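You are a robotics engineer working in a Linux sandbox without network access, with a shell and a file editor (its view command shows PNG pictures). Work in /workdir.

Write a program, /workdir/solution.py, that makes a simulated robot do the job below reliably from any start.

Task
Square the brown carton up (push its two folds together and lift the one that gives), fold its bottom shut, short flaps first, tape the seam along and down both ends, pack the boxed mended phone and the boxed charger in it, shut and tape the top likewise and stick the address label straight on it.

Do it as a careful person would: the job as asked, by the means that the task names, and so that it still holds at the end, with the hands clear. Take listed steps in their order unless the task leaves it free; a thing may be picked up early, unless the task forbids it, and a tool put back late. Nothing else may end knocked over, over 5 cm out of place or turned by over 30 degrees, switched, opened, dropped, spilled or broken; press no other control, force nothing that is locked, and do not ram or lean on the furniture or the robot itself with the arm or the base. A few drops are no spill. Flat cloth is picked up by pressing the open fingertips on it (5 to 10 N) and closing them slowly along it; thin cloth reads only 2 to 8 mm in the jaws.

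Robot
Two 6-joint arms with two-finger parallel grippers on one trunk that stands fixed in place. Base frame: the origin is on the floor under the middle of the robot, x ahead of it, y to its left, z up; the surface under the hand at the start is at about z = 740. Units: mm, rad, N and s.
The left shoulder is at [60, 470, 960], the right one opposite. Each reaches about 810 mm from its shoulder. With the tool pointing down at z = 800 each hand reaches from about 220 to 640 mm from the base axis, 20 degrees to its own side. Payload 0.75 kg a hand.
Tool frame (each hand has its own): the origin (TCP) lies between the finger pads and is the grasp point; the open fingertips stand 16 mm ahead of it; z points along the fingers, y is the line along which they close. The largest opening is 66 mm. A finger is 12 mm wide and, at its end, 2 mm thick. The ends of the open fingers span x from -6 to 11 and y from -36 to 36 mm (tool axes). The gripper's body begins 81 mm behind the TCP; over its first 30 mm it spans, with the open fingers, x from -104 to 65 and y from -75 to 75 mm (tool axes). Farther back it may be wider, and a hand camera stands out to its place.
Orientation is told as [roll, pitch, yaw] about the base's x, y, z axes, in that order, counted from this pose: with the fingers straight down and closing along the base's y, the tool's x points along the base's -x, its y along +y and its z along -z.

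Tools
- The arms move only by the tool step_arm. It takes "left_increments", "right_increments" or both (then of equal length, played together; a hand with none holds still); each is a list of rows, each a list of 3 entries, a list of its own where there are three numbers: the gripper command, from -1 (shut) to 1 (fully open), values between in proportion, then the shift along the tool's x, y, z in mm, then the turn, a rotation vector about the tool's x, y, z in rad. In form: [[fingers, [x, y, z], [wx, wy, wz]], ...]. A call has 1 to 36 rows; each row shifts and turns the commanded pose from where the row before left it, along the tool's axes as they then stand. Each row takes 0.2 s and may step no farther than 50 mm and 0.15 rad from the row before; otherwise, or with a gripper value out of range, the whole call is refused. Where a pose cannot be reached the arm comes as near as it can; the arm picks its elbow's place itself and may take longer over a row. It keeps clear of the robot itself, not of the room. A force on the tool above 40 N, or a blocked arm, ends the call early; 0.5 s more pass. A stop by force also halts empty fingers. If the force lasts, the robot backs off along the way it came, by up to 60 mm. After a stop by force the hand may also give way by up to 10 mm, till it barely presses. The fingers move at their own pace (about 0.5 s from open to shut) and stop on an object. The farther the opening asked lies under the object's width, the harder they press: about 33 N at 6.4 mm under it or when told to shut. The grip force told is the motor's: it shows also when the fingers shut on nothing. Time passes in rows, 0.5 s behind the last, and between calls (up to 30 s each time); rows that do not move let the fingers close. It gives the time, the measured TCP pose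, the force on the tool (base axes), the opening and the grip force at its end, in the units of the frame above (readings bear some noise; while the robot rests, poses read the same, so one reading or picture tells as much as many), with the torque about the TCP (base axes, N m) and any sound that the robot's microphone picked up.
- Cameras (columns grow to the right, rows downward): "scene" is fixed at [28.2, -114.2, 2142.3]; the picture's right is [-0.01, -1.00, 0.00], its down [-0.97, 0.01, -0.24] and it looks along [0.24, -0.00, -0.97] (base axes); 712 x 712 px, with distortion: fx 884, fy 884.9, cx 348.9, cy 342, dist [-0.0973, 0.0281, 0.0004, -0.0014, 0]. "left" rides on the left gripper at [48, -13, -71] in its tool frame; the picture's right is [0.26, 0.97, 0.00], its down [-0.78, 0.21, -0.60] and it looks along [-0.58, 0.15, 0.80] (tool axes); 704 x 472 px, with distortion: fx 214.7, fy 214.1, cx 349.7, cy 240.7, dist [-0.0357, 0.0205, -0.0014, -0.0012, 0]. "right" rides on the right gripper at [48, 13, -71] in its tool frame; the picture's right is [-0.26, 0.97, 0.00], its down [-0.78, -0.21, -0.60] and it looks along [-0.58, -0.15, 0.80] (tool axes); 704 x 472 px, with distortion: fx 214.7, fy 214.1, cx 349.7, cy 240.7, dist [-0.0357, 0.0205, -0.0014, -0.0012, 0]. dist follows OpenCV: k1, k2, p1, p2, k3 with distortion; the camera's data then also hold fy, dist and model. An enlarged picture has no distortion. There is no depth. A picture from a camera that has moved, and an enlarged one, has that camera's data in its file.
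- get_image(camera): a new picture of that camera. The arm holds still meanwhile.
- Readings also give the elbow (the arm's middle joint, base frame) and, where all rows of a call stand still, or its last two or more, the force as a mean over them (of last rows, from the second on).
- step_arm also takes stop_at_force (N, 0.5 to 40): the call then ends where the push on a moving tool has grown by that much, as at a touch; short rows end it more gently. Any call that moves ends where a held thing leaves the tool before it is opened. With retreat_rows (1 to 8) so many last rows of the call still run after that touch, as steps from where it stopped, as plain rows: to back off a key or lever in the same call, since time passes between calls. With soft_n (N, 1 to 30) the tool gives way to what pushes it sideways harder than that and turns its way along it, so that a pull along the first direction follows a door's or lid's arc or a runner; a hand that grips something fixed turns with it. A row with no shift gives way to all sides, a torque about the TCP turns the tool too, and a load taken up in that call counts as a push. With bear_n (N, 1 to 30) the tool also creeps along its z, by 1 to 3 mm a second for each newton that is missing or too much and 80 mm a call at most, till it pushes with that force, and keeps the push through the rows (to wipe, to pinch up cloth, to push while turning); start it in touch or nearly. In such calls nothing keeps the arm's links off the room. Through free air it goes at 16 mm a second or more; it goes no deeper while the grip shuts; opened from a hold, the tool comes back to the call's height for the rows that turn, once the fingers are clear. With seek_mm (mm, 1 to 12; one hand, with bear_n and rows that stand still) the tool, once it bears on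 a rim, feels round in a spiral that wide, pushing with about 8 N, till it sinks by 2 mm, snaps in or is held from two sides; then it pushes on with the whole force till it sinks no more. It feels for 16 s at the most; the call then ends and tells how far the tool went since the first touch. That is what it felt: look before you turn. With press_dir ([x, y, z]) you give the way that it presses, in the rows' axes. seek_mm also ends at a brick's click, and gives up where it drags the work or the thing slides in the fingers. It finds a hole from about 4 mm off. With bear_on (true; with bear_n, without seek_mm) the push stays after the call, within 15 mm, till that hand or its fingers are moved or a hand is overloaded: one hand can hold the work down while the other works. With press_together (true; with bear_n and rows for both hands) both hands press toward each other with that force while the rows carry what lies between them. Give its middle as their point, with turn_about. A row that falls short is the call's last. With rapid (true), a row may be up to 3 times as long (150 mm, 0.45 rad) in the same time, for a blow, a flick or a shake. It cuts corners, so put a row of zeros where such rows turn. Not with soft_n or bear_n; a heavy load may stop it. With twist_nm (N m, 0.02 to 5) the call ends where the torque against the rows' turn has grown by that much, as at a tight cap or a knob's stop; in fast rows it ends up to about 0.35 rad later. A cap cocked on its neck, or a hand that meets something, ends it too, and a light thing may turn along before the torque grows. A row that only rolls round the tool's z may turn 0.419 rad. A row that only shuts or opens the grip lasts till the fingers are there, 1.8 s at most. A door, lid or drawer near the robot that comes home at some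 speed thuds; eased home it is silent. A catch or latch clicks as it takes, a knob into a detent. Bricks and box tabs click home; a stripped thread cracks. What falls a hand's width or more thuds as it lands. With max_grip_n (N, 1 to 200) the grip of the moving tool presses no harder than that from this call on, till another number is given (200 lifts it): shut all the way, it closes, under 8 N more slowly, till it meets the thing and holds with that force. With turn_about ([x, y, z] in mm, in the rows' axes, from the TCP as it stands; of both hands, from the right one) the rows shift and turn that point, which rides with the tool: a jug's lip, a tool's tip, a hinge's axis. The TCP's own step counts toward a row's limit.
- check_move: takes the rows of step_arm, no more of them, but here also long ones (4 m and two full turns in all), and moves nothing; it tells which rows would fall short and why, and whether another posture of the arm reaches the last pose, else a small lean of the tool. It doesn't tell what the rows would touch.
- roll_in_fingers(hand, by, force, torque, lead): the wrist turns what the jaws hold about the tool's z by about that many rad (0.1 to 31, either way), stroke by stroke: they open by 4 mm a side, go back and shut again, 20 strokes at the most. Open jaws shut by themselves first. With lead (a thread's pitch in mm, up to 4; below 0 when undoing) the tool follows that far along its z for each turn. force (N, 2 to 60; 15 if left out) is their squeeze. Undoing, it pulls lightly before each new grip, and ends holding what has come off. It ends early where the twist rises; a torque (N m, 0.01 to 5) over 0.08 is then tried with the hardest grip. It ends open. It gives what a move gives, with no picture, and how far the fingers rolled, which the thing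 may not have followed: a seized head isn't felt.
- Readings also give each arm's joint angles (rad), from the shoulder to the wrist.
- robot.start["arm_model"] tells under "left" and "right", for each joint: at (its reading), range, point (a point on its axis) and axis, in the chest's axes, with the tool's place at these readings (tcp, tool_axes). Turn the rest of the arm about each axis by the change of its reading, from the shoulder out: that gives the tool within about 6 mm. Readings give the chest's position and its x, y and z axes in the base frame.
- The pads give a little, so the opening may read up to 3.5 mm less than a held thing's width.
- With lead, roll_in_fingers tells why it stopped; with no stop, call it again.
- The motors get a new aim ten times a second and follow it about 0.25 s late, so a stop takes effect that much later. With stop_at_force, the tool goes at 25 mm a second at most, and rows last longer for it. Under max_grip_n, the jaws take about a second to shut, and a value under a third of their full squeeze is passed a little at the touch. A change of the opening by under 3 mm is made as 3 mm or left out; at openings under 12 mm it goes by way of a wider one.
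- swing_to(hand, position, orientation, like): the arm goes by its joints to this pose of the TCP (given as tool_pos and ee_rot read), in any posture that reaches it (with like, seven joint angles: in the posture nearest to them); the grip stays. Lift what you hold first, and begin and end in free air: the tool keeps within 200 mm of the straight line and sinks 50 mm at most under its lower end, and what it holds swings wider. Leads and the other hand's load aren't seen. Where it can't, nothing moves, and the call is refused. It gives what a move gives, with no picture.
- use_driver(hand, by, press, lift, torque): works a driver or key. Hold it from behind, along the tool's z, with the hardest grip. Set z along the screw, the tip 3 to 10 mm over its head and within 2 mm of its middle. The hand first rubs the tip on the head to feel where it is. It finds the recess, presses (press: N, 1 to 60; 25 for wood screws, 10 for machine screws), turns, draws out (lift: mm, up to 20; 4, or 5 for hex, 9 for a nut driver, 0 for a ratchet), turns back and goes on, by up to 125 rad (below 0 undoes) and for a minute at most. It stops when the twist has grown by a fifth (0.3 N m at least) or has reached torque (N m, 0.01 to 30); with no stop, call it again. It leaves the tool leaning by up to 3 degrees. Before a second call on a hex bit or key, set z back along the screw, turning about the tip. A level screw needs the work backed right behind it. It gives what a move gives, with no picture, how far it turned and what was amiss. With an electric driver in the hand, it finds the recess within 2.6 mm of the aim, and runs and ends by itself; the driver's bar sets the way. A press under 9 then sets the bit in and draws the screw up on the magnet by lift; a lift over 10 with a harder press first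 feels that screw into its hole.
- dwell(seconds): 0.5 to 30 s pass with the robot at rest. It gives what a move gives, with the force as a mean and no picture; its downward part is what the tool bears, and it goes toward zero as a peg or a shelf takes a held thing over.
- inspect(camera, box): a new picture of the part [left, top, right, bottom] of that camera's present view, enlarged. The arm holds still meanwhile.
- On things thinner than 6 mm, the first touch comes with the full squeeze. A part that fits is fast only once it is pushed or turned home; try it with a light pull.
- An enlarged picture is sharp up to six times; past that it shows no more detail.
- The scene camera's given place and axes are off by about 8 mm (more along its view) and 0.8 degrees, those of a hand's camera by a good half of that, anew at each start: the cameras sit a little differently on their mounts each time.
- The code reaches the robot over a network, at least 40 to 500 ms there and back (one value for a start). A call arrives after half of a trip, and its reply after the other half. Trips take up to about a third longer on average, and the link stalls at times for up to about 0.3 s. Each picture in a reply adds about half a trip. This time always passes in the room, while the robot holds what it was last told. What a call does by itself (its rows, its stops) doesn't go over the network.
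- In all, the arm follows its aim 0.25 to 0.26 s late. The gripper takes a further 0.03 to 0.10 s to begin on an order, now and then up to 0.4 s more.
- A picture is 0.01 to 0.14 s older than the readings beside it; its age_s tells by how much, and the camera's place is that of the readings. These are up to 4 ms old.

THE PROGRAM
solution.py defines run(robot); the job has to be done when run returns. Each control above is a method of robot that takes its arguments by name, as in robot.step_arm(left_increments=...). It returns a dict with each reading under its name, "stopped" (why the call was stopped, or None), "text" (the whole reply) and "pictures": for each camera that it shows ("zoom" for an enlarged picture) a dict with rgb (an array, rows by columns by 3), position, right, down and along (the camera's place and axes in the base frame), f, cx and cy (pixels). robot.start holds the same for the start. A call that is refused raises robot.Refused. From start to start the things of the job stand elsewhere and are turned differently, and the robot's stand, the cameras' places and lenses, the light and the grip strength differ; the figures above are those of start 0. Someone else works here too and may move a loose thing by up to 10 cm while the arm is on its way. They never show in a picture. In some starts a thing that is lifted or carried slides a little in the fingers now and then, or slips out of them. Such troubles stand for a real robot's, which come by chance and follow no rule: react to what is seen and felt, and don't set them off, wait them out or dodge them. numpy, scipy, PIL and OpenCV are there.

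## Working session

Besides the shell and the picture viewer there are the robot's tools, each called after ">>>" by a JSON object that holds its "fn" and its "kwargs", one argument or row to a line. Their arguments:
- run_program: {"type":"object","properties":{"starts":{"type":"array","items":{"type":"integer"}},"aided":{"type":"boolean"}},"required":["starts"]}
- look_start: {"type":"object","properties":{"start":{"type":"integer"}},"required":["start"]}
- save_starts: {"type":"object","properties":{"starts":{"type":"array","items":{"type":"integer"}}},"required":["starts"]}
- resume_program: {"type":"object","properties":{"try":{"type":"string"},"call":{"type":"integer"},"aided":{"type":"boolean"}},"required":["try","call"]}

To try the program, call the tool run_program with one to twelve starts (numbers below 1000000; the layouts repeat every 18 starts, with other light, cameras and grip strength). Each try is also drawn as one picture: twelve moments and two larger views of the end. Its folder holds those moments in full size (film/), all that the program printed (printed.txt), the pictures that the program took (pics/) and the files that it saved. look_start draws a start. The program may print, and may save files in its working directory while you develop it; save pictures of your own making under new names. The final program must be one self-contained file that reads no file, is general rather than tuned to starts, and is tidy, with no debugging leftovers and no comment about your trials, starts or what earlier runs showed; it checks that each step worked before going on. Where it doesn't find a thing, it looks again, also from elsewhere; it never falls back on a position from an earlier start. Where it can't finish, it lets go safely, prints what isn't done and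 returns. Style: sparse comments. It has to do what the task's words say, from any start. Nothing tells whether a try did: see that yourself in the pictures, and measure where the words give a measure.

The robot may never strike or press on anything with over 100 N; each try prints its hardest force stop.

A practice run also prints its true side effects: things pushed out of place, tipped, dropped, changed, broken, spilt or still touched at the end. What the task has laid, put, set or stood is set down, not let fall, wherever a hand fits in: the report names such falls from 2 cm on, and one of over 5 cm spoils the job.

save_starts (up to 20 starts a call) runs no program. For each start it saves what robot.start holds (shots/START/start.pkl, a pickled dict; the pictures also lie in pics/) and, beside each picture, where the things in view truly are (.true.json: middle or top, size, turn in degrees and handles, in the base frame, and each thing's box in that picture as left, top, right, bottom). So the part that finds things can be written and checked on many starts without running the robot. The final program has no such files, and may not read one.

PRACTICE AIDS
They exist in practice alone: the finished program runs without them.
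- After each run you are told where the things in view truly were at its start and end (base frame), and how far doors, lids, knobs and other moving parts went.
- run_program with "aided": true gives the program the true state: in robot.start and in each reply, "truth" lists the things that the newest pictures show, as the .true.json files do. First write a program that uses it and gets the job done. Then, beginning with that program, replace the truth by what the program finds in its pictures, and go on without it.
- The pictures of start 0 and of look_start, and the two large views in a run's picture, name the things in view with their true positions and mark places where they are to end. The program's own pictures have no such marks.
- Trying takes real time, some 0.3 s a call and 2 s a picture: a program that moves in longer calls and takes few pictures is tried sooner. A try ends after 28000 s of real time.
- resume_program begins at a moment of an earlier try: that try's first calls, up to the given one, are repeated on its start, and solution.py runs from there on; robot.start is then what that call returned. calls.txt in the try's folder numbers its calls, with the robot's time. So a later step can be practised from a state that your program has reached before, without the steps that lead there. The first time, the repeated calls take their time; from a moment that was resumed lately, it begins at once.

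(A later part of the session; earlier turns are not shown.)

```bash
cd /workdir && for f in s1 s3 s4 s5 s7 s8 e13 e15; do echo "#### $f"; cat dev/$f.py; done
```

```text
#### s1
def setup(g):
    g.setcal(KNOWN[17]);g.pic()
    for h in SH: g.sync(h)
def shove(g,name,goal):
    for attempt in range(3):
        t=g.seen[name];c=V(*t['centre']);d=rot(Z,t['yaw'])@X;n=np.cross(Z,d)
        if np.linalg.norm(c[:2]-goal)<20: return
        R=min((aim(-Z,n),aim(-Z,-n)),key=lambda R:abs(g.arm['left'].ik(c,R,V(0,0,1,0,1,0))[5]))
        c[2]+=t['size'][2]/2-8
        g.go('left',(c+Z*100,R,1));g.sync('left');g.pic('left')
        if np.linalg.norm(V(*g.seen[name]['centre'])[:2]-c[:2])>4: continue
        g.go('left',(c,),step=15);g.fingers('left',-1,max_grip_n=30)
        g.go('left',(c+Z*60,),(V(*goal,c[2]+60),aim(-Z,Y)),(V(*goal,c[2]+1),),step=20);g.fingers('left',1,max_grip_n=200);g.go('left',(g.arm['left'].des[0]+Z*100,));g.sync('left');g.pic()
def clear(g):
    shove(g,'boxed mended phone',(275,215));shove(g,'boxed charger',(400,220))
    drag(g,(365,-120),-90)
def square(g):
    g.pic();c,u,v=frame(g);A=c-u*110
    def to(f,*ps,step=8):
        P=[f(*p) for p in ps];g.both([p[0] for p in P],[p[1] for p in P],step=step)
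    def notch(th,pre,tl,tr):
        k=A+u*(220+150*np.cos(np.radians(th)))+Z*(150*np.sin(np.radians(th))+5);RR=aim(lean(-u,tr),-u)
        return at(A+u*(pre*.4-2),aim(lean(u,tl),-u),-1),at(k-u*(pre*.6-2)+RR[:,1]*33,RR,1)
    l,r=notch(2,-20,28,12)
    g.both([(l[0]+Z*100,*l[1:]),(l[0]+Z*20,*l[1:])],[(r[0]+Z*60,*r[1:]),(r[0]+Z*20,*r[1:])])
    to(notch,(2,-20,28,12),(2,-4,28,12),step=6);to(notch,(2,14,28,12),(2,28,28,12),step=4)
    to(notch,(7,28,28,12),(14,28,28,14),(22,24,28,16),(30,20,28,18),(40,14,28,20),(50,10,28,22),(60,7,30,25),(70,6,32,25),(80,5,35,25));g.say('80','left','right')
    to(notch,(70,3,35,25),(60,2,35,25),(50,0,35,25));g.say('50','left','right')
    to(notch,(40,-1,35,25),(30,-4,35,25));g.say('30','left','right')
    a=g.arm['right'];g.go('right',(a.des[0]+u*40+Z*15,));g.say('free','left','right')
    th0=g.truth['left wall']['now'];c,u,v=frame(g);A=c-u*110
    def top(th): t=np.radians(th);return A+u*(220+150*np.cos(t))+Z*(7.2+150*np.sin(t))
    def straddle(th,pre,lift=4):
        t=np.radians(th);RR=aim(lean(-u,30),-u);z=7.2+150*np.sin(t)+lift-33
        cu,cz=220+150*np.cos(t)+3.6*np.sin(t),3.6+150*np.sin(t)-3.6*np.cos(t)
        tu=max(cu-(cz-z)*np.tan(np.radians(30)),220+3.6/np.sin(t)+(z-3.6)/np.tan(t))
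        return at(A+u*(pre*.4-2),aim(lean(u,38),-u),-1),at(A+u*(tu-pre*.6)+Z*z+RR[:,1]*33,RR,1)
    to(straddle,(th0,-30,15),(th0,-20),(th0,2))
    to(straddle,*[(t,4) for t in np.linspace(th0,86,8)[1:]]);g.say('86','left','right')
    lead=g.tip('right')+a.R[:,1]*33;c,u,v=frame(g);A=c-u*110;th=g.truth['left wall']['now'];k=(top(th)-lead)@u
    def P(th,press,tr=4):
        RR=aim(lean(-u,tr),-u);return at(top(th)-u*k-Z*press-RR[:,1]*33,RR,1)
    g.go('right',P(th,4,30),P(th,4,15),P(th,4),step=4,turn=.06);g.say('top','left','right')
    l=g.arm['left'];g.go('left',(l.des[0]-u*20+Z*5,),(l.des[0]-u*120+Z*150,));g.say('left off','right')
    for m in (118,126,134):
        g.go('right',*[P(t,4) for t in np.linspace(th,m,10)],step=8);g.say(f'to{m}','right')
        g.go('right',*[P(t,1) for t in np.linspace(m,95,6)],P(92,-15),step=8);g.say('  off','right')
        c,u,v=frame(g);A=c-u*110;th=g.truth['left wall']['now']
        g.go('right',P(th,-15),P(th,4),step=6) if m<134 else 0
    g.go('right',(a.des[0]+Z*60,))
def flaps(g):
    g.pic();c,u,v=frame(g);th=np.radians(g.truth['left wall']['now']);H=c+u*150*np.cos(th)+Z*(3.6+150*np.sin(th))-v*50.5
    g.fingers('right',-1)
    def P(a,r=45):
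        t=np.radians(a);R=aim(lean(v,min(a,45)*.8),-u);return at(H+(-v*np.cos(t)-Z*np.sin(t))*r+(Z*np.cos(t)-v*np.sin(t))*5,R,-1)
    for m in (30,60,90,110):
        g.go('right',(P(0)[0]+Z*30,P(0)[1]),*[P(a) for a in range(0,m+1,10)],step=10);g.say(f'flap{m}','right')
        g.go('right',*[P(a) for a in range(m,-11,-10)],step=10);g.say('   off','right')
STEPS=[setup,clear,square,flaps]
#### s3
def dwell(g,s): g.read(g.robot.dwell(seconds=s))
def square(g):
    g.pic();c,u,v=frame(g);A=c-u*110;a=g.arm['right']
    def to(f,*ps,step=8,**kw):
        P=[f(*p) for p in ps];g.both([p[0] for p in P],[p[1] for p in P],step=step,**kw)
    def arc(th): t=np.radians(th);return A+u*(220+150*np.cos(t))+Z*150*np.sin(t)
    def notch(th,pre,tl,tr):
        RR=aim(lean(-u,tr),-u)
        return at(A+u*(pre*.4-2),aim(lean(u,tl),-u),-1),at(arc(th)+Z*5-u*(pre*.6-2)+RR[:,1]*33,RR,1)
    l,r=notch(2,-20,28,12)
    g.both([(l[0]+Z*100,*l[1:]),(l[0]+Z*20,*l[1:])],[(r[0]+Z*60,*r[1:]),(r[0]+Z*20,*r[1:])])
    to(notch,(2,-20,28,12),(2,-4,28,12),step=6);to(notch,(2,14,28,12),(2,28,28,12),step=4)
    to(notch,(7,28,28,12),(14,28,28,14),(22,24,28,16),(30,20,28,16),(40,14,28,16),(50,10,30,16),(60,7,33,14),(70,6,38,12),(80,5,42,10),(88,5,45,8));g.say('88','left','right')
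    def P(th,press,tr=-12):
        RR=aim(lean(-u,tr),-u);return at(arc(th)-u*67+Z*(7.2-press)-RR[:,1]*33,RR,1)
    g.go('right',P(88,3,0),P(88,7,-5),P(88,8),step=4,turn=.04);g.say('top','left','right')
    l=g.arm['left'];g.go('left',(l.des[0]-u*20+Z*5,),(l.des[0]-u*120+Z*150,));g.say('left off','right');th=88
    g.go('right',*[P(t,8) for t in np.linspace(th,131,10)],step=8);g.say(f'to131','right')
    dwell(g,25);g.pic();g.say('held','right')
    g.go('right',*[P(t,3) for t in np.linspace(131,100,6)],step=8);g.say('  100','right')
    g.go('right',P(92,0),P(88,-15),step=5);g.say('  off','right')
    g.go('right',(a.des[0]+Z*60,))
    for s in (2,10): dwell(g,s);g.pic();g.say('rest')
def chuck(M,u,d,e,gap,tau=35):
    out=[]
    for s in (-1,1):
        z=-s*u*np.cos(np.radians(tau))-e*np.sin(np.radians(tau));R=aim(z,d)
        if R[:,0]@e>0: R=aim(z,-d)
        out.append(at(M+s*u*(113.6+gap+6*np.sin(np.radians(tau))),R,1))
    return out
def pair(g,P,**kw): return g.both([p[0] for p in P],[p[1] for p in P],**kw)
def stand(g):
    g.pic();c,u,v=frame(g);th=np.radians(g.truth['left wall']['now']);M=c+u*75*np.cos(th)+Z*78.6
    d=unit(v+Z);e=unit(Z-v);k=Z*15
    l,r=chuck(M+k,u,d,e,35)
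    for h,p in (('left',l),('right',r)):
        q=g.arm[h].ik(p[0]+Z*100,p[1],V(0,0,1,0,1,0));print(h,q.round(2).tolist())
        g.swing(h,p[0]+Z*100,p[1],like=q)
    pair(g,[chuck(M+k,u,d,e,35)]);g.say('pre','left','right')
    pair(g,[chuck(M+k,u,d,e,15),chuck(M+k,u,d,e,-5)],step=5);g.say('held','left','right')
    def P(a,h,gap=-5):
        Q=rot(u,-a);return chuck(V(M[0],M[1],740+h)+Q@k,u,Q@d,Q@e,gap)
    pair(g,[P(0,100),P(15,135),P(30,155),P(45,165)],step=15);g.pic();g.say('45','left','right')
    pair(g,[P(60,165),P(75,160),P(90,140)],step=15);g.pic();g.say('90','left','right')
    pair(g,[P(90,126)],step=5);g.say('down','left','right')
    pair(g,[P(90,126,10),P(90,126,40)],step=8);g.pic();g.say('free','left','right')
    pair(g,[P(90,300,100)]);g.pic();g.say('up','left','right');g.zoom(M,200)
    for k,t in g.truth.items(): print(k,t)
STEPS=[square,stand]
#### s4
def chuck(M,u,d,e,gap,tau=10,grip=.3):
    out=[]
    for s in (-1,1):
        z=-s*u*np.cos(np.radians(tau))-e*np.sin(np.radians(tau));R=aim(z,d)
        if R[:,0]@e>0: R=aim(z,-d)
        out.append(at(M+s*u*(113.6+gap+6*np.sin(np.radians(tau))),R,grip))
    return out
def stand(g):
    g.pic();c,u,v=frame(g);th=np.radians(g.truth['left wall']['now']);M=c+u*75*np.cos(th)+Z*78.6
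    d=unit(v+Z);e=unit(Z-v);k=Z*25-v*15
    def P(a,h,gap=-6):
        Q=rot(u,-a);return chuck(V(M[0],M[1],740+h)+Q@k,u,Q@d,Q@e,gap)
    for i,h in enumerate(SH): g.enter(h,[P(*w)[i] for w in ((0,180,35),(0,78),(45,165),(90,126),(90,250,80))])
    pair(g,[chuck(M+k,u,d,e,35),chuck(M+k,u,d,e,10)],step=20);g.say('pre','left','right')
    pair(g,[chuck(M+k,u,d,e,-6)],step=5);g.say('held','left','right')
    pair(g,[P(0,100),P(15,135),P(30,155),P(45,165)],step=15);g.pic();g.say('45','left','right')
    pair(g,[P(60,165),P(75,160),P(90,140)],step=15);g.pic();g.say('90','left','right')
    pair(g,[P(90,126)],step=5);g.say('down','left','right')
    pair(g,[P(90,126,10),P(90,126,40)],step=8);g.pic();g.say('free','left','right')
    pair(g,[P(90,250,80)]);g.pic();g.say('up','left','right');g.zoom(M,200)
    for k,t in g.truth.items():
        if 'wall' in k or 'carton' in k: print(k,t['centre'],t.get('axis'))
def stood(g):
    g.pic();t=g.truth;n=[k for k in t if k.endswith('wall')][0]
    c=V(*t['brown carton']['centre']);th=np.radians(t['left wall']['now']);p=V(*t['left wall']['centre']);yaw=t['brown carton']['yaw']
    u=rot(Z,yaw)@X;v=np.cross(Z,u);return c+v*76.8*np.sin(th)+u*75*np.cos(th),u,v
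def shorts(g):
    M,u,v=stood(g);print(M,u)
    def P(a,r=55,off=0):
        out=[];t=np.radians(a)
        for s in (-1,1):
            o=u*s;H=M+o*110+Z*50.5;R=aim(lean(-o,20),v)
            if R[:,0]@o>0: R=aim(lean(-o,20),-v)
            out.append(at(H+(Z*np.cos(t)-o*np.sin(t))*r+(o*np.cos(t)+Z*np.sin(t))*(3.6+off+6*max(0,np.cos(t))),R,-1))
        return out
    if M[2]<840: raise Failed('not up')
    for i,h in enumerate(SH): g.enter(h,[P(0,130,25)[i],P(90)[i]])
    pair(g,[P(0,55,25)])
    for m in (45,90,120,150):
        pair(g,[P(a) for a in range(0,m+1,10)],step=12);g.say(f'to{m}','left','right')
        pair(g,[P(a) for a in range(m,-1,-15)]+[P(0,55,10)],step=20);g.pic();g.say('   off')
STEPS=[stand,shorts]
#### s5
def cs(deg): return np.cos(np.radians(deg)),np.sin(np.radians(deg))
def hand(z,y,mount):
    R=aim(z,y);return R if R[:,0]@mount<0 else aim(z,-y)
def enter2(g,ways):
    for i,h in enumerate(SH): g.enter(h,[w[i] for w in ways])
def shorts(g):
    M,u,v=stood(g)
    def P(a,r=42,off=0):
        out=[];c,s=cs(a)
        for o in (-u,u):
            R=rot(np.cross(v,Z),-10*0)@hand(lean(-o,np.interp(a,[0,90,120,150],[32,18,12,2]))+v*.18,u,v)
            out.append(at(M+o*110+Z*47+v*20+(Z*c-o*s)*r+(o*c+Z*s)*(4+off),R,-1))
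        return out
    enter2(g,[P(0,130,25),P(90),P(140)])
    pair(g,[P(0,42,25)])
    a0=0
    for m,wait in ((136,0),(136,30),(136,60)):
        pair(g,[P(a) for a in np.linspace(a0,m,12)],step=12);g.say(f'to{m}','left','right')
        for i in range(wait//30): dwell(g,30)
        pair(g,[P(a) for a in np.linspace(m,50,6)],step=20);g.pic();g.say('   off');a0=50
    pair(g,[P(30,120,40)]);g.pic();g.say('up')
def turn(g):
    M,u,v=stood(g);M2=V(385,-30,M[2]);yaw=90-np.degrees(np.arctan2(v[1],v[0]))
    joints(g,{'left':PARK['left']})
    def P(t,h=0,grip=-1):
        w=rot(Z,yaw*t)@v;return (M+(M2-M)*t-w*76.8+Z*(100+h),hand(-Z,w,-np.cross(Z,w)),grip)
    g.enter('right',[P(0,80),P(0),P(.5),P(1)]);g.go('right',P(0,80,0),P(0,0,0));g.fingers('right',-1,max_grip_n=15)
    g.go('right',*[P(t,1) for t in np.linspace(0,1,6)],step=12,turn=.08);g.say('turned','right')
    g.fingers('right',0,max_grip_n=200);g.go('right',P(1,80,0));g.pic();g.say('off')
def longs(g):
    M,u,v=stood(g)
    def P(a,r=48,off=0):
        out=[];c,s=cs(a)
        for o in (v,-v): out.append(at(M+o*75+Z*50.5+(Z*c-o*s)*r+(o*c+Z*s)*(4+off),hand(lean(-o,42),v,u),-1))
        return out
    enter2(g,[P(0,130,35),P(0),P(90)]);pair(g,[P(0,48,20)])
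    for a,b in ((0,20),(20,40),(40,70),(70,97)):
        pair(g,[P(a) for a in np.linspace(a,b,4)],step=8);g.say(f'long{b}','left','right')
    dwell(g,20);pair(g,[P(a) for a in (80,60,40,20)]+[P(10,120,40)],step=15);g.pic();g.say('off');g.zoom(M+Z*50,170)
STEPS=[shorts,turn,longs]
#### s7
def rim(g):
    M,u,v=stood(g);M=M+Z*50.5;world(g,(M,u,M[2]+76));return M,u,v
def up(w,d): return (w[0]+d,*w[1:])
def shorts(g):
    M,u,v=rim(g)
    def P(a,r=40,off=0):
        out=[];c,s=cs(a)
        for o in (-u,u):
            R=hand(lean(-o,np.interp(a,[0,90,120,150,170],[32,18,12,2,0]))+v*.18,u,v)
            out.append(at(M+o*110-Z*3.6+v*20+(Z*c-o*s)*r+(o*c+Z*s)*(4+off),R,-1))
        return out
    for h in SH: g.fingers(h,-1)
    enter2(g,[P(0,60,35),P(90),P(170)])
    pair(g,[P(0,40,15)])
    for a,b in ((0,100),(100,140),(140,160),(160,175)):
        pair(g,[P(a) for a in np.linspace(a,b,2+(b-a)//12)],step=12);g.say(f'to{b}','left','right')
    dwell(g,25);g.pic();g.say('held')
    pair(g,[P(a) for a in np.linspace(175,70,8)]+[P(30,120,20)],step=20);g.pic();g.say('off')
def turn(g):
    M,u,v=rim(g);M2=V(375,-160,M[2]);yaw=90-np.degrees(np.arctan2(v[1],v[0]))
    travel(g,'left',PARK['left'])
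    def P(t,h=0,grip=-1):
        w=rot(Z,yaw*t)@v;return (M+(M2-M)*t-w*76.8+Z*(50+h),hand(-Z,w,-np.cross(Z,w)),grip)
    g.enter('right',[P(0,60),P(0),P(.5),P(1)]);g.go('right',P(0,60,0),P(0,0,0));g.fingers('right',-1,max_grip_n=15)
    g.go('right',*[P(t,1) for t in np.linspace(0,1,6)],step=12,turn=.08);g.say('turned','right')
    g.fingers('right',0,max_grip_n=200);g.go('right',P(1,60,0));g.pic();g.say('off')
def longs(g):
    M,u,v=rim(g)
    def P(a,r=46,off=0):
        c,s=cs(a);return [at(M+o*75+(Z*c-o*s)*r+(o*c+Z*s)*(5+off),hand(lean(-o,42),v,u),-1) for o in (v,-v)]
    enter2(g,[P(0,55,40),P(0),P(90)]);pair(g,[P(0,46,15)])
    for a,b in ((0,30),(30,70),(70,100)):
        pair(g,[P(a) for a in np.linspace(a,b,4)],step=8);g.say(f'long{b}','left','right')
    dwell(g,20);pair(g,[P(a) for a in (80,60,40)]+[P(30,90,40)],step=15);g.pic();g.say('off');g.zoom(M,170)
def tape(g): pass
STEPS=[shorts,turn,longs,tape]
#### s8
ROLLER=V(295,-33.5,0);HOLD=V(112,0,0)
GT=np.c_[-X,Y,-Z]
def gun_hand(roller,Q,*grip): return (roller+Q@(HOLD-ROLLER),Q@GT.T,*grip)
def gun_load():
    P=[(s,0,0,16) for s in(10,35,60,85)]+[(190+33*np.cos(a),27+33*np.sin(a),0,36) for a in np.arange(6)*1.047]+[(255,-10,0,34),(293,-30,-12,20),(293,-30,12,20)]
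    P=np.array(P,float);P[:,:3]=(P[:,:3]-HOLD)@GT.T;return P
def gsay(g,tag):
    t=g.truth.get('red tape gun');a=g.arm['right'];o=''
    if t and 'handles' in t:
        c=GT.T@a.R.T@(V(*t['centre'])-a.p)+HOLD;h=GT.T@a.R.T@(V(*t['handles'][0])-a.p)+HOLD;o=f"c{c.round()} h{h.round()}"
    b=g.truth.get('brown carton');T=g.truth
    o=f"{tag} {g.clock} e{(a.p-a.des[0]).round()} er{np.degrees(rv(a.R@a.des[1].T))} F{a.f.round()} T{a.t.round(2).tolist()} g{a.gap} {o} {b and (b['centre'],b['yaw'])}"+' '.join(''.join(w[0] for w in k.split())+'='+str(v['now']) for k,v in sorted(T.items()) if k in('left wall','front bottom flap','back bottom flap'))
    print(' '.join(o.replace('.0,',',').replace('.0]',']').replace('. ',' ').replace('.]',']').split()))
def lift_way(g):
    t=g.seen['red tape gun'];Q0=rot(Z,t['yaw']);roller=V(*t['centre'])+Q0@(ROLLER-V(153.5,17,0))
    def P(roll,pitch,yaw=0,h=0,d=0):
        Q=Q0@rot(Z,yaw)@rot(Y,pitch)@rot(X,roll);low=29*abs(Q[2,2])+12*np.hypot(*Q[2,:2])
        return gun_hand(V(*roller[:2],740+low+h)+d,Q)
    return [P(0,0),P(0,6),P(15,14),P(30,20,-4),P(45,24,-8),P(55,26,-12),P(62,28,-16),P(65,30,-20,35,V(-20,10,0)),P(80,50,-25,100,V(-70,60,0)),P(90,75,-25,170,V(-110,130,0))]
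def take_gun(g):
    M,u,v=rim(g);W=lift_way(g);g.gunway=W;g.fingers('right',1)
    g.enter('right',[up(W[0],Z*90)]+W);g.go('right',up(W[0],Z*25),W[0],step=15);gsay(g,'at');g.fingers('right',-1);gsay(g,'shut')
    g.go('right',*W[1:4],step=12);gsay(g,'30');g.go('right',*W[4:7],step=12);gsay(g,'75');g.go('right',*W[7:],step=15);g.pic();gsay(g,'up');g.pic('right')
    g.arm['right'].load=gun_load();del g.seen['red tape gun']
def press_pose(M,u,v,h,k=-72):
    w=rot(Z,-20)@u;return at(M+u*k+Z*(5+h),hand(lean(w,22+max(h,0)*.15),np.cross(Z,w),-u),1)
def tape_pose(M,u,v,x,z,lam):
    s=lean(u,lam);return gun_hand(M+u*x+Z*z,np.c_[s,np.cross(-v,s),-v])
def press(g):
    g.arm['right'].weight=4.3
    M,u,v=rim(g);g.seen.pop('red tape gun',0);world(g,(M,u,M[2]+50));g.fingers('left',1)
    g.enter('left',[press_pose(M,u,v,75),press_pose(M,u,v,0)]);g.go('left',press_pose(M,u,v,30),press_pose(M,u,v,-20),step=8);g.say('pressed','left')
    g.seen.pop('red tape gun',0);world(g,(M,u,M[2]+5));g.enter('right',[tape_pose(M,u,v,145,-25,5),tape_pose(M,u,v,120,20,0),tape_pose(M,u,v,-120,20,10),tape_pose(M,u,v,-126,-50,55)]);g.pic();gsay(g,'ready')
def tape(g):
    M,u,v=rim(g);T=lambda *a:tape_pose(M,u,v,*a)
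    for x in (140,121): g.go('right',T(x,-55,0),step=10);gsay(g,f'x{x}')
    for z in (-25,0): g.go('right',T(121,z,0),step=10);gsay(g,f'z{z}')
    g.go('right',T(120,10,0),T(116,16,0),step=6);gsay(g,'corner')
    g.go('right',T(108,16,0),T(98,12,0),step=6);gsay(g,'over');g.zoom(M+u*60,130)
    for x in (60,20): g.go('right',T(x,10,0),step=10);gsay(g,f'x{x}')
    g.pic('right');g.pic('left');g.zoom(M+u*60,130)
def more(g): pass
STEPS=[take_gun,press,tape,more]
#### e13
def tsay(g,tag,h='right'):
    a=g.arm[h];T=g.truth;b=T.get('brown carton');t=T.get('red tape gun');o=''
    if t and 'handles' in t and h=='right':
        d=GT.T@a.R.T@(V(*t['centre'])-V(*t['handles'][0]));o=f"in{np.degrees(np.arctan2(d[1],d[0]))-10.3:.0f},{np.degrees(np.arctan2(d[2],d[0])):.0f}"
    e=a.p+a.R@a.point-a.des[0]-a.des[1]@a.point
    print(tag,'e',e.round().astype(int).tolist(),'F',a.f.round().astype(int).tolist(),'Ty',round(a.t[1],2),'g',a.gap,o,b and (b['centre'][:2],b['yaw']),T.get('left wall',{}).get('now'),g.heard);g.heard=''
def hold_pose(M,u,v,h,k=-45,w=0,az=-42,F=V(0,0,0)):
    d=rot(Z,az)@u;return at(M+u*k+v*w+Z*(7+h),hand(lean(d,45),np.cross(Z,d),Z),1,F)
def press(g):
    g.arm['right'].weight=4.3
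    M,u,v=rim(g);g.seen.pop('red tape gun',0);world(g,(M,u,M[2]+50));g.fingers('left',1)
    g.enter('left',[hold_pose(M,u,v,58),hold_pose(M,u,v,0),hold_pose(M,u,v,0,-20,54,-85)]);g.go('left',hold_pose(M,u,v,40),hold_pose(M,u,v,0,F=-Z*17),step=8);tsay(g,'pressed','left');g.say('','left')
    g.seen.pop('red tape gun',0);world(g,(M,u,M[2]+5));g.enter('right',[tape_pose(M,u,v,145,-25,5),tape_pose(M,u,v,120,20,0),tape_pose(M,u,v,-120,20,10),tape_pose(M,u,v,-126,-50,55)]);g.pic();tsay(g,'ready')
def in_hand(g):
    a=g.arm['right'];g.pic('right');t=g.truth['red tape gun'];c,h=(a.R.T@(V(*p)-a.p) for p in (t['centre'],t['handles'][0]))
    d=GT.T@(c-h);g.G=GT@rot(Y,-np.degrees(np.arctan2(d[2],d[0])));a.point=c+g.G@(ROLLER-V(153.5,17,0));print('roller in hand',a.point);g.seen.pop('red tape gun',0)
def roller(g,x,z,lam,F=V(0,0,0)):
    M,u,v=g.M;s=lean(u,lam);R=np.c_[s,np.cross(-v,s),-v]@g.G.T;return M+u*x+Z*z-R@g.arm['right'].point,R,-1,F
def tape(g):
    M,u,v=g.M=rim(g);a=g.arm['right'];T=lambda *k:roller(g,*k);in_hand(g)
    g.go('right',T(140,-58,0),T(126,-58,0),step=10);tsay(g,'free');x=114
    g.go('right',T(x,-58,0,-u*6));tsay(g,'push')
    for i in range(4):
        if a.t[1]<-.78: break
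        x-=12;g.go('right',T(x,-58,0,-u*6));tsay(g,f'x{x}')
    for z in (-40,-22,-2): g.go('right',T(x,z,0,-u*6),step=5);tsay(g,f'z{z}')
    g.go('right',T(124,0,0),step=6);tsay(g,'eased')
    g.go('right',T(124,24,0),T(108,24,0),T(108,15.6,0,-Z*7),step=5);tsay(g,'top')
    for x in (80,55,30): g.go('right',T(x,15.6,3,-Z*7),step=7);tsay(g,f'x{x}')
    for w in (hold_pose(M,u,v,25),hold_pose(M,u,v,20,-20,54,-85),hold_pose(M,u,v,0,-20,54,-85,-Z*20-u*3)):
        g.go('left',w,step=10);g.pic();tsay(g,'moved','left')
def near(g):
    M,u,v=g.M;a=g.arm['right'];T=lambda *k:roller(g,*k)
    for x,lam in ((-10,5),(-50,10),(-80,15),(-108,20)): g.go('right',T(x,15.6,lam,-Z*7),step=8,turn=.05);tsay(g,f'x{x}')
    g.go('right',T(-108,17,20),T(-122,17,45),T(-131,3,68),T(-131,-6,68),step=5,turn=.07);tsay(g,'corner');t0=a.t[1];x=-129
    for i in range(4):
        g.go('right',T(x,-6,68,u*6.5));tsay(g,f'push{x}')
        if a.t[1]>t0+.22: break
        x+=3
    for z in (-24,-42,-50,-58): g.go('right',T(x,z,68,u*6.5),step=5);tsay(g,f'z{z}')
    g.wall=x
def cut(g):
    M,u,v=g.M;T=lambda *k:roller(g,*k)
    for lam in (55,45,40,35,30,25):
        g.go('right',T(g.wall-max(0,35-lam)*.4,-58,lam,u*4),turn=.05);cut='snap' in g.heard;tsay(g,f'lam{lam}')
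        if cut: break
    g.go('right',T(-150,-60,40),T(-170,30,40),step=10);tsay(g,'away')
    g.go('left',hold_pose(M,u,v,40,-20,54,-85),step=10);g.zoom(M-u*20,170)
def back(g):
    M,u,v=rim(g);world(g,(M,u,M[2]+5));in_hand(g);a=g.arm['right'];travel(g,'left',PARK['left'])
    def held(w):
        Q=w[1]@GT;R=Q@g.G.T;return w[0]+Q@(ROLLER-HOLD)-R@a.point,R
    W=[held(w) for w in g.gunway[::-1]];g.enter('right',W);g.go('right',*W[1:4],step=15);gsay(g,'low');a.weight=2.5
    g.go('right',*W[4:],step=12);gsay(g,'down');a.weight=0;a.load=None;g.fingers('right',1);g.go('right',up(W[-1],Z*90));g.pic();print(g.truth['red tape gun'])
    world(g,(M,u,M[2]+5));travel(g,'right',PARK['right'])
def label_pose(g,s,h=0,pitch=20,grip=1):
    t=g.label;d=rot(Z,t['yaw']+90)@X;c,sn=cs(pitch);return at(V(*t['centre'])+d*(s-57)+Z*h,hand(d*c-Z*sn,Z,Y),grip)
def look(g):
    g.pic();g.label=g.seen['address label'];g.zoom(g.label['centre'],100)
    g.fingers('left',1);g.enter('left',[label_pose(g,-30,50,40)]);g.pic('left')
STEPS=[near,cut,back,look,more]
#### e15
def lsay(g,tag):
    g.pic('left');t=g.truth.get('address label');a=g.arm['left'];o=''
    if t: o=f"{t['centre']} y{t['yaw']} t{t['tilt']} z{t['foot_top_z']} in{a.R.T@(V(*t['centre'])-a.p)}"
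    print(tag,'e',(a.p-a.des[0]).round(),'F',a.f.round(),'g',a.gap,o,g.heard);g.heard=''
def peel(g):
    L=lambda *a,**k:label_pose(g,*a,**k)
    g.go('left',L(-25,10,18,0),L(-15,0,15,0),step=15);g.go('left',L(15,-.5,15,0),step=8);lsay(g,'at');g.fingers('left',-1,max_grip_n=20);lsay(g,'shut')
    g.go('left',L(12,10,15,-1),step=4);lsay(g,'up10');g.go('left',L(0,30,15,-1),step=5);lsay(g,'up30');g.go('left',L(-20,70,15,-1),step=8);lsay(g,'up70');g.zoom(g.label['centre'],130)
    g.go('left',L(-20,160,15,-1));lsay(g,'up160')
def lay(g):
    M,u,v=rim(g);world(g,(M,u,M[2]+5));d=rot(Z,-70)@X;g.M=M
    def L(s,h,pitch=24,grip=-1): c,sn=cs(pitch);return at(M+d*(s-57)+Z*(3.6+h),hand(d*c-Z*sn,Z,np.cross(Z,d)),grip)
    g.enter('left',[L(15,70),L(15,10)]);lsay(g,'over')
    for h in (45,25,12,5): g.go('left',L(15,h),step=6);lsay(g,f'h{h}')
    g.zoom(M,130);g.L=L
def stick(g):
    M=g.M;d=rot(Z,-70)@X
    def L(s,h,pitch=24,grip=-1): c,sn=cs(pitch);return at(M+d*(s-57)+Z*(3.6+h),hand(d*c-Z*sn,Z,np.cross(Z,d)),grip)
    def P(s,h,F=0): return at(M+d*s+Z*(6+h),hand(lean(-d,25),np.cross(Z,d),Z),.3,-Z*F)
    g.enter('right',[P(40,50),P(40,0)]);g.go('right',P(40,5),P(40,0,8),step=8);lsay(g,'pressed')
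    g.go('left',L(15,8,24,-.6));dwell(g,1);lsay(g,'open');g.go('left',L(-20,16,24,-.6),step=5);lsay(g,'back');g.go('left',L(-60,60,24,-.6));lsay(g,'away');g.zoom(M,130)
    g.go('right',P(-45,0,8),step=6);g.go('right',P(-45,40),P(100,100));lsay(g,'wiped');g.zoom(M,130)
def lay2(g): lay(g);del g.L
STEPS=[peel,lay2,stick,more]
```

```bash
cd /workdir && ls runs/052_start17 runs/052_start17/pics | head -40; python3 mont.py 2 600px runs/052_start17/pics/*zoom.png; cat dev/fake.py; cat dev/lay.py; cat mont.py
```

```text
runs/052_start17:
calls.txt
film
film.png
mark_end.pkl
mark_lay2.pkl
mark_more.pkl
mark_peel.pkl
mark_stick.pkl
pics
printed.txt
solution.py

runs/052_start17/pics:
289_left.json
289_left.png
290_scene.json
290_scene.png
293_left.json
293_left.png
295_left.json
295_left.png
297_left.json
297_left.png
299_left.json
299_left.png
301_left.json
301_left.png
302_zoom.json
302_zoom.png
304_left.json
304_left.png
305_scene.json
305_scene.png
310_left.json
310_left.png
312_left.json
312_left.png
314_left.json
314_left.png
# offline kinematic stand-in: python3 dev/fake.py [STEP...] runs the built solution.py from its embedded mark
import sys,base64
src=open('/workdir/solution.py').read();exec(src)
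def cloud(gap):
    P=[]
    def box(x,y,z,d=14):
        G=np.stack(np.meshgrid(*[np.linspace(a,b,max(2,int((b-a)/d)+1)) for a,b in (x,y,z)],indexing='ij'),-1);m=np.ones(G.shape[:3],bool);m[1:-1,1:-1,1:-1]=0;P.append(G[m])
    for z in np.arange(16,-76,-9):
        w=np.interp(z,[-50,16],[26,6]);o=np.interp(z,[-75,-38,16],[26,24,2])
        P.append(np.array([[x,s*(gap/2+y),z] for s in(-1,1) for x in(-w,w) for y in(0,o)]))
    box((-18,18),(-76,76),(-101,-78));box((18,65),(-22,22),(-95,-72));box((-113,-60),(-25,25),(-138,-95));box((-60,35),(-33,33),(-140,-101));box((-35,35),(-35,35),(-235,-140),24)
    return np.vstack(P)
def arm_cloud(h,q,gap):
    p,R,P,A=fk(h,q,True);C=cloud(gap)@R.T+p;e,w=P[2],P[3];d=unit(w-e);a=unit(np.cross(d,Z+.01));b=np.cross(d,a)
    F=[e+(w-e)*t+35*(a*np.cos(k)+b*np.sin(k)) for t in np.linspace(0,1,10) for k in np.arange(6)*1.047]
    return np.vstack([C,F])
def box_dist(P,c,R,half):
    d=np.abs((P-c)@R)-half;return (np.linalg.norm(np.maximum(d,0),axis=1)+np.minimum(d.max(1),0)).min()
class Fake:
    Refused=RuntimeError
    def __init__(s,g,truth,boxes):
        s.q={h:a.qd.copy() for h,a in g.arm.items()};s.cmd={h:a.cmd for h,a in g.arm.items()};s.gap={h:66. for h in SH};s.t=0;s.truth=truth;s.boxes=boxes;s.low={};s.n=0;s.g=g
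    def note(s,k,d):
        if d<s.low.get(k,(1e9,))[0]: s.low[k]=(d,s.n)
    def check(s):
        from scipy.spatial import cKDTree
        C={h:arm_cloud(h,s.q[h],s.gap[h]) for h in SH};s.note('arms',cKDTree(C['left']).query(C['right'])[0].min())
        for h in SH:
            q=s.q[h];s.note(h[0]+' joints',np.degrees(min((q-LO).min(),(HI-q).min(),q[2]-.36)));s.note(h[0]+' q4',np.degrees(abs(q[4])));s.note(h[0]+' table',C[h][:,2].min()-740)
            for k,b in s.boxes.items(): s.note(h[0]+' '+k,box_dist(C[h],*b))
    def reply(s):
        s.n+=1;r={'clock':round(s.t,1),'stopped':None,'text':'','pictures':{'scene':{},'left':{},'right':{},'zoom':{}},'truth':s.truth}
        for h in SH:
            p,R=fk(h,s.q[h]);j=np.zeros(7);j[JI]=s.q[h]*SG[h]
            r.update({h+'_tool_pos':p,h+'_ee_rot':toE(R),h+'_joint angles':j,h+'_contact_force':[0,0,0],h+'_ft_torque':[0,0,0],h+'_finger_gap':s.gap[h],h+'_gripper_force':0})
        return r
    def step_arm(s,**kw):
        rows={h:kw[h+'_increments'] for h in SH if h+'_increments' in kw}
        for i in range(len(next(iter(rows.values())))):
            for h,r in rows.items():
                p,R=s.cmd[h];s.cmd[h]=(p+R@V(*r[i][1]),R@Rot.from_rotvec(r[i][2]).as_matrix());s.q[h]=ik(h,*s.cmd[h],s.q[h]);s.gap[h]=33*(r[i][0]+1)
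            s.t+=.2;s.check()
        s.t+=.8;return s.reply()
    def inspect(s,**k): return s.reply()
    def swing_to(s,hand,position,orientation,like):
        q=V(*like)[JI]*SG[hand];q0=s.q[hand];zs=[]
        for t in np.linspace(0,1,12): s.q[hand]=q0+(q-q0)*t;s.check();zs.append(fk(hand,s.q[hand])[0][2])
        s.note('swing dip',50-(min(zs[0],zs[-1])-min(zs)));s.cmd[hand]=fk(hand,q);s.t+=3;return s.reply()
    def get_image(s,camera): return s.reply()
    def dwell(s,seconds): s.t+=seconds;return s.reply()
    def report(s,tag):
        print('==',tag,f'{s.t:.0f}s',' '.join(f'[{k} {d:.0f}@{n}]' for k,(d,n) in s.low.items() if d<(15 if 'joints' in k or 'q4' in k else 30)));s.low={};s.n=0;s.t=0
def obstacles(T):
    B={'platform':(V(-200,0,783),np.eye(3),V(377,700,50))}
    for k in ('label feeder','red tape gun','boxed mended phone','boxed charger'):
        if k in T: B[k.split()[-1]]=(V(*T[k]['centre']),rot(Z,T[k]['yaw']),V(*T[k]['size'])/2)
    if 'leaflet' in T:
        t=T['leaflet'];B['leaflet']=(V(*t['centre']),rot(Z,t['yaw'])@rot(X,-36),V(210,4,164))
    return B
if __name__=='__main__':
    name,n,st=pickle.loads(base64.b64decode(RESUME));g=Rig.__new__(Rig);g.__dict__.update(st);g.arm={h:Arm(h) for h in SH}
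    for h in SH: g.arm[h].__dict__.update(st['arm'][h])
    T=dict(g.seen);B=obstacles(T);g.robot=Fake(g,[dict(t,name=k) for k,t in T.items()],B);Rig.say=lambda *a:0;Rig.zoom=lambda *a,**k:0
    for a in sys.argv[1:] or [name]:
        if '=' in a or '(' in a: exec(a);continue
        import time;t0=time.time()
        try: globals()[a](g)
        except Failed as e: print('FAILED',e)
        g.robot.report(a+f' cpu{time.time()-t0:.0f}')
import json,glob,numpy as np,cv2,pickle
def truth(s):
    T={}
    for f in sorted(glob.glob(f'shots/{s}/pics/*.true.json')):
        t=json.load(open(f))
        for x in (t if isinstance(t,list) else t.get('things',t)): T[x['name']]=x
    return T
if __name__=='__main__':
    W=[]
    for s in range(18):
        T=truth(s);im=np.full((300,480,3),255,np.uint8)
        def px(p): return np.int32(np.c_[(600-p[:,1])/3,(950-p[:,0])/3])
        o=f'{s:2d}'
        for n,t in T.items():
            if 'size' not in t or 'centre' not in t: continue
            a=np.radians(t['yaw']);u=np.array([np.cos(a),np.sin(a)]);v=np.array([-u[1],u[0]]);c=np.array(t['centre'][:2]);sx,sy=t['size'][:2]
            if n=='brown carton': c=c+u*75;sx,sy=370,250
            P=np.array([c+u*i*sx/2+v*j*sy/2 for i,j in ((1,1),(1,-1),(-1,-1),(-1,1))])
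            col={'brown carton':(0,80,160),'boxed mended phone':(255,0,0),'boxed charger':(0,200,220),'red tape gun':(0,0,255),'label feeder':(0,0,0),'address label':(0,160,0),'leaflet':(200,0,200)}.get(n)
            cv2.polylines(im,[px(P)],True,col or (160,160,160),1,cv2.LINE_AA)
            if col and n!='address label': o+=f" {n.split()[-1][:4]} {t['centre'][0]:.0f},{t['centre'][1]:.0f},{t['yaw']:.0f}"
        for y in (470,-470): cv2.circle(im,tuple(px(np.array([[60,y]]))[0].tolist()),190,(200,200,200),1)
        cv2.line(im,(0,260),(480,260),(120,120,120));cv2.line(im,(200,0),(200,300),(220,220,220))
        cv2.putText(im,str(s),(5,20),0,.6,(0,0,0));cv2.rectangle(im,(0,0),(479,299),(0,0,0));W.append(im);print(o)
    cv2.imwrite('pics/lay.png',np.vstack([np.hstack(W[i:i+3]) for i in range(0,18,3)]))
import sys,cv2,numpy as np
cols,size=int(sys.argv[1]),float(sys.argv[2]);W=[]
for f in sys.argv[3:]:
    f,_,crop=f.partition('@');im=cv2.imread(f)
    if crop: l,t,r,b=map(int,crop.split(','));im=im[t:b,l:r]
    k=size if size<8 else size/im.shape[1];im=cv2.resize(im,None,fx=k,fy=k,interpolation=cv2.INTER_AREA if k<1 else cv2.INTER_CUBIC);cv2.putText(im,f.split('/')[-1],(4,14),0,.45,(0,255,255));W.append(im)
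h,w=max(i.shape[0] for i in W),max(i.shape[1] for i in W);rows=-(-len(W)//cols);o=np.zeros((h*rows,w*cols,3),np.uint8)
for i,im in enumerate(W): o[i//cols*h:,i%cols*w:][:im.shape[0],:im.shape[1]]=im
cv2.imwrite('/workdir/pics/m.png',o)Traceback (most recent call last):
  File "/workdir/mont.py", line 2, in <module>
    cols,size=int(sys.argv[1]),float(sys.argv[2]);W=[]
                               ~~~~~^^^^^^^^^^^^^
ValueError: could not convert string to float: '600px'
```

```bash
cd /workdir && ls runs/052_start17/pics/*zoom.png; python3 mont.py 3 520 runs/052_start17/pics/*zoom.png; python3 dev/lay.py
```

```text
runs/052_start17/pics/302_zoom.png
runs/052_start17/pics/319_zoom.png
runs/052_start17/pics/332_zoom.png
runs/052_start17/pics/336_zoom.png
 0 cart 395,-110,-108 phon 271,123,-80 char 446,204,-162 feed 608,138,-88 gun 394,-471,10
 1 cart 366,-156,-73 phon 498,192,-75 char 375,31,-5 feed 635,112,-112 gun 444,-521,10
 2 cart 418,47,-93 phon 243,255,-87 char 432,240,-80 feed 559,265,-84
 3 cart 480,-30,-90 phon 381,276,-71 char 496,266,115 feed 641,205,-90
 4 cart 503,-60,-83 phon 348,245,93 char 381,102,89 feed 512,171,-81 gun 444,-471,10
 5 cart 355,-84,-102 phon 306,251,176 char 292,110,-80 feed 537,120,-79 gun 394,-471,10
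 6 cart 404,-190,-90 phon 298,17,150 char 384,160,1 feed 541,55,-90 gun 394,-571,10 leaf 769,-285,-90
 7 cart 362,-165,-84 phon 337,72,77 char 447,110,86 gun 444,-521,10 feed 574,77,-94 leaf 771,-209,-85
 8 cart 353,-244,-78 phon 374,82,-164 char 289,-34,-26 gun 394,-571,10 feed 562,40,-95 leaf 746,-313,-98
 9 cart 378,-125,-92 phon 313,136,102 char 458,108,-138 gun 444,-471,10 leaf 745,-247,-92 feed 632,121,-68
10 cart 277,-137,-93 phon 286,149,159 char 272,44,-8 feed 510,111,-108 leaf 619,-195,-89
11 phon 310,161,-51 char 431,193,106 feed 541,105,-90
12 cart 431,-226,-98 phon 349,75,-94 char 478,-39,4 feed 628,25,-121 gun 444,-571,10
13 cart 360,-23,-78 phon 230,230,-100 char 354,252,47 feed 510,264,-112 gun 344,-371,10
14 cart 313,-58,-101 phon 271,124,18 char 282,233,-43 feed 508,153,-122 leaf 662,-229,-94
15 cart 512,-139,-91 phon 450,66,14 char 419,203,89 feed 613,76,-85 gun 494,-521,10
16 cart 434,-3,-96 phon 260,162,-105 char 272,303,-68 feed 451,211,-78 leaf 699,-163,-92
17 cart 435,-138,-92 phon 252,91,-98 char 347,77,167 feed 546,122,-62 gun 394,-521,10 leaf 716,-282,-97
```

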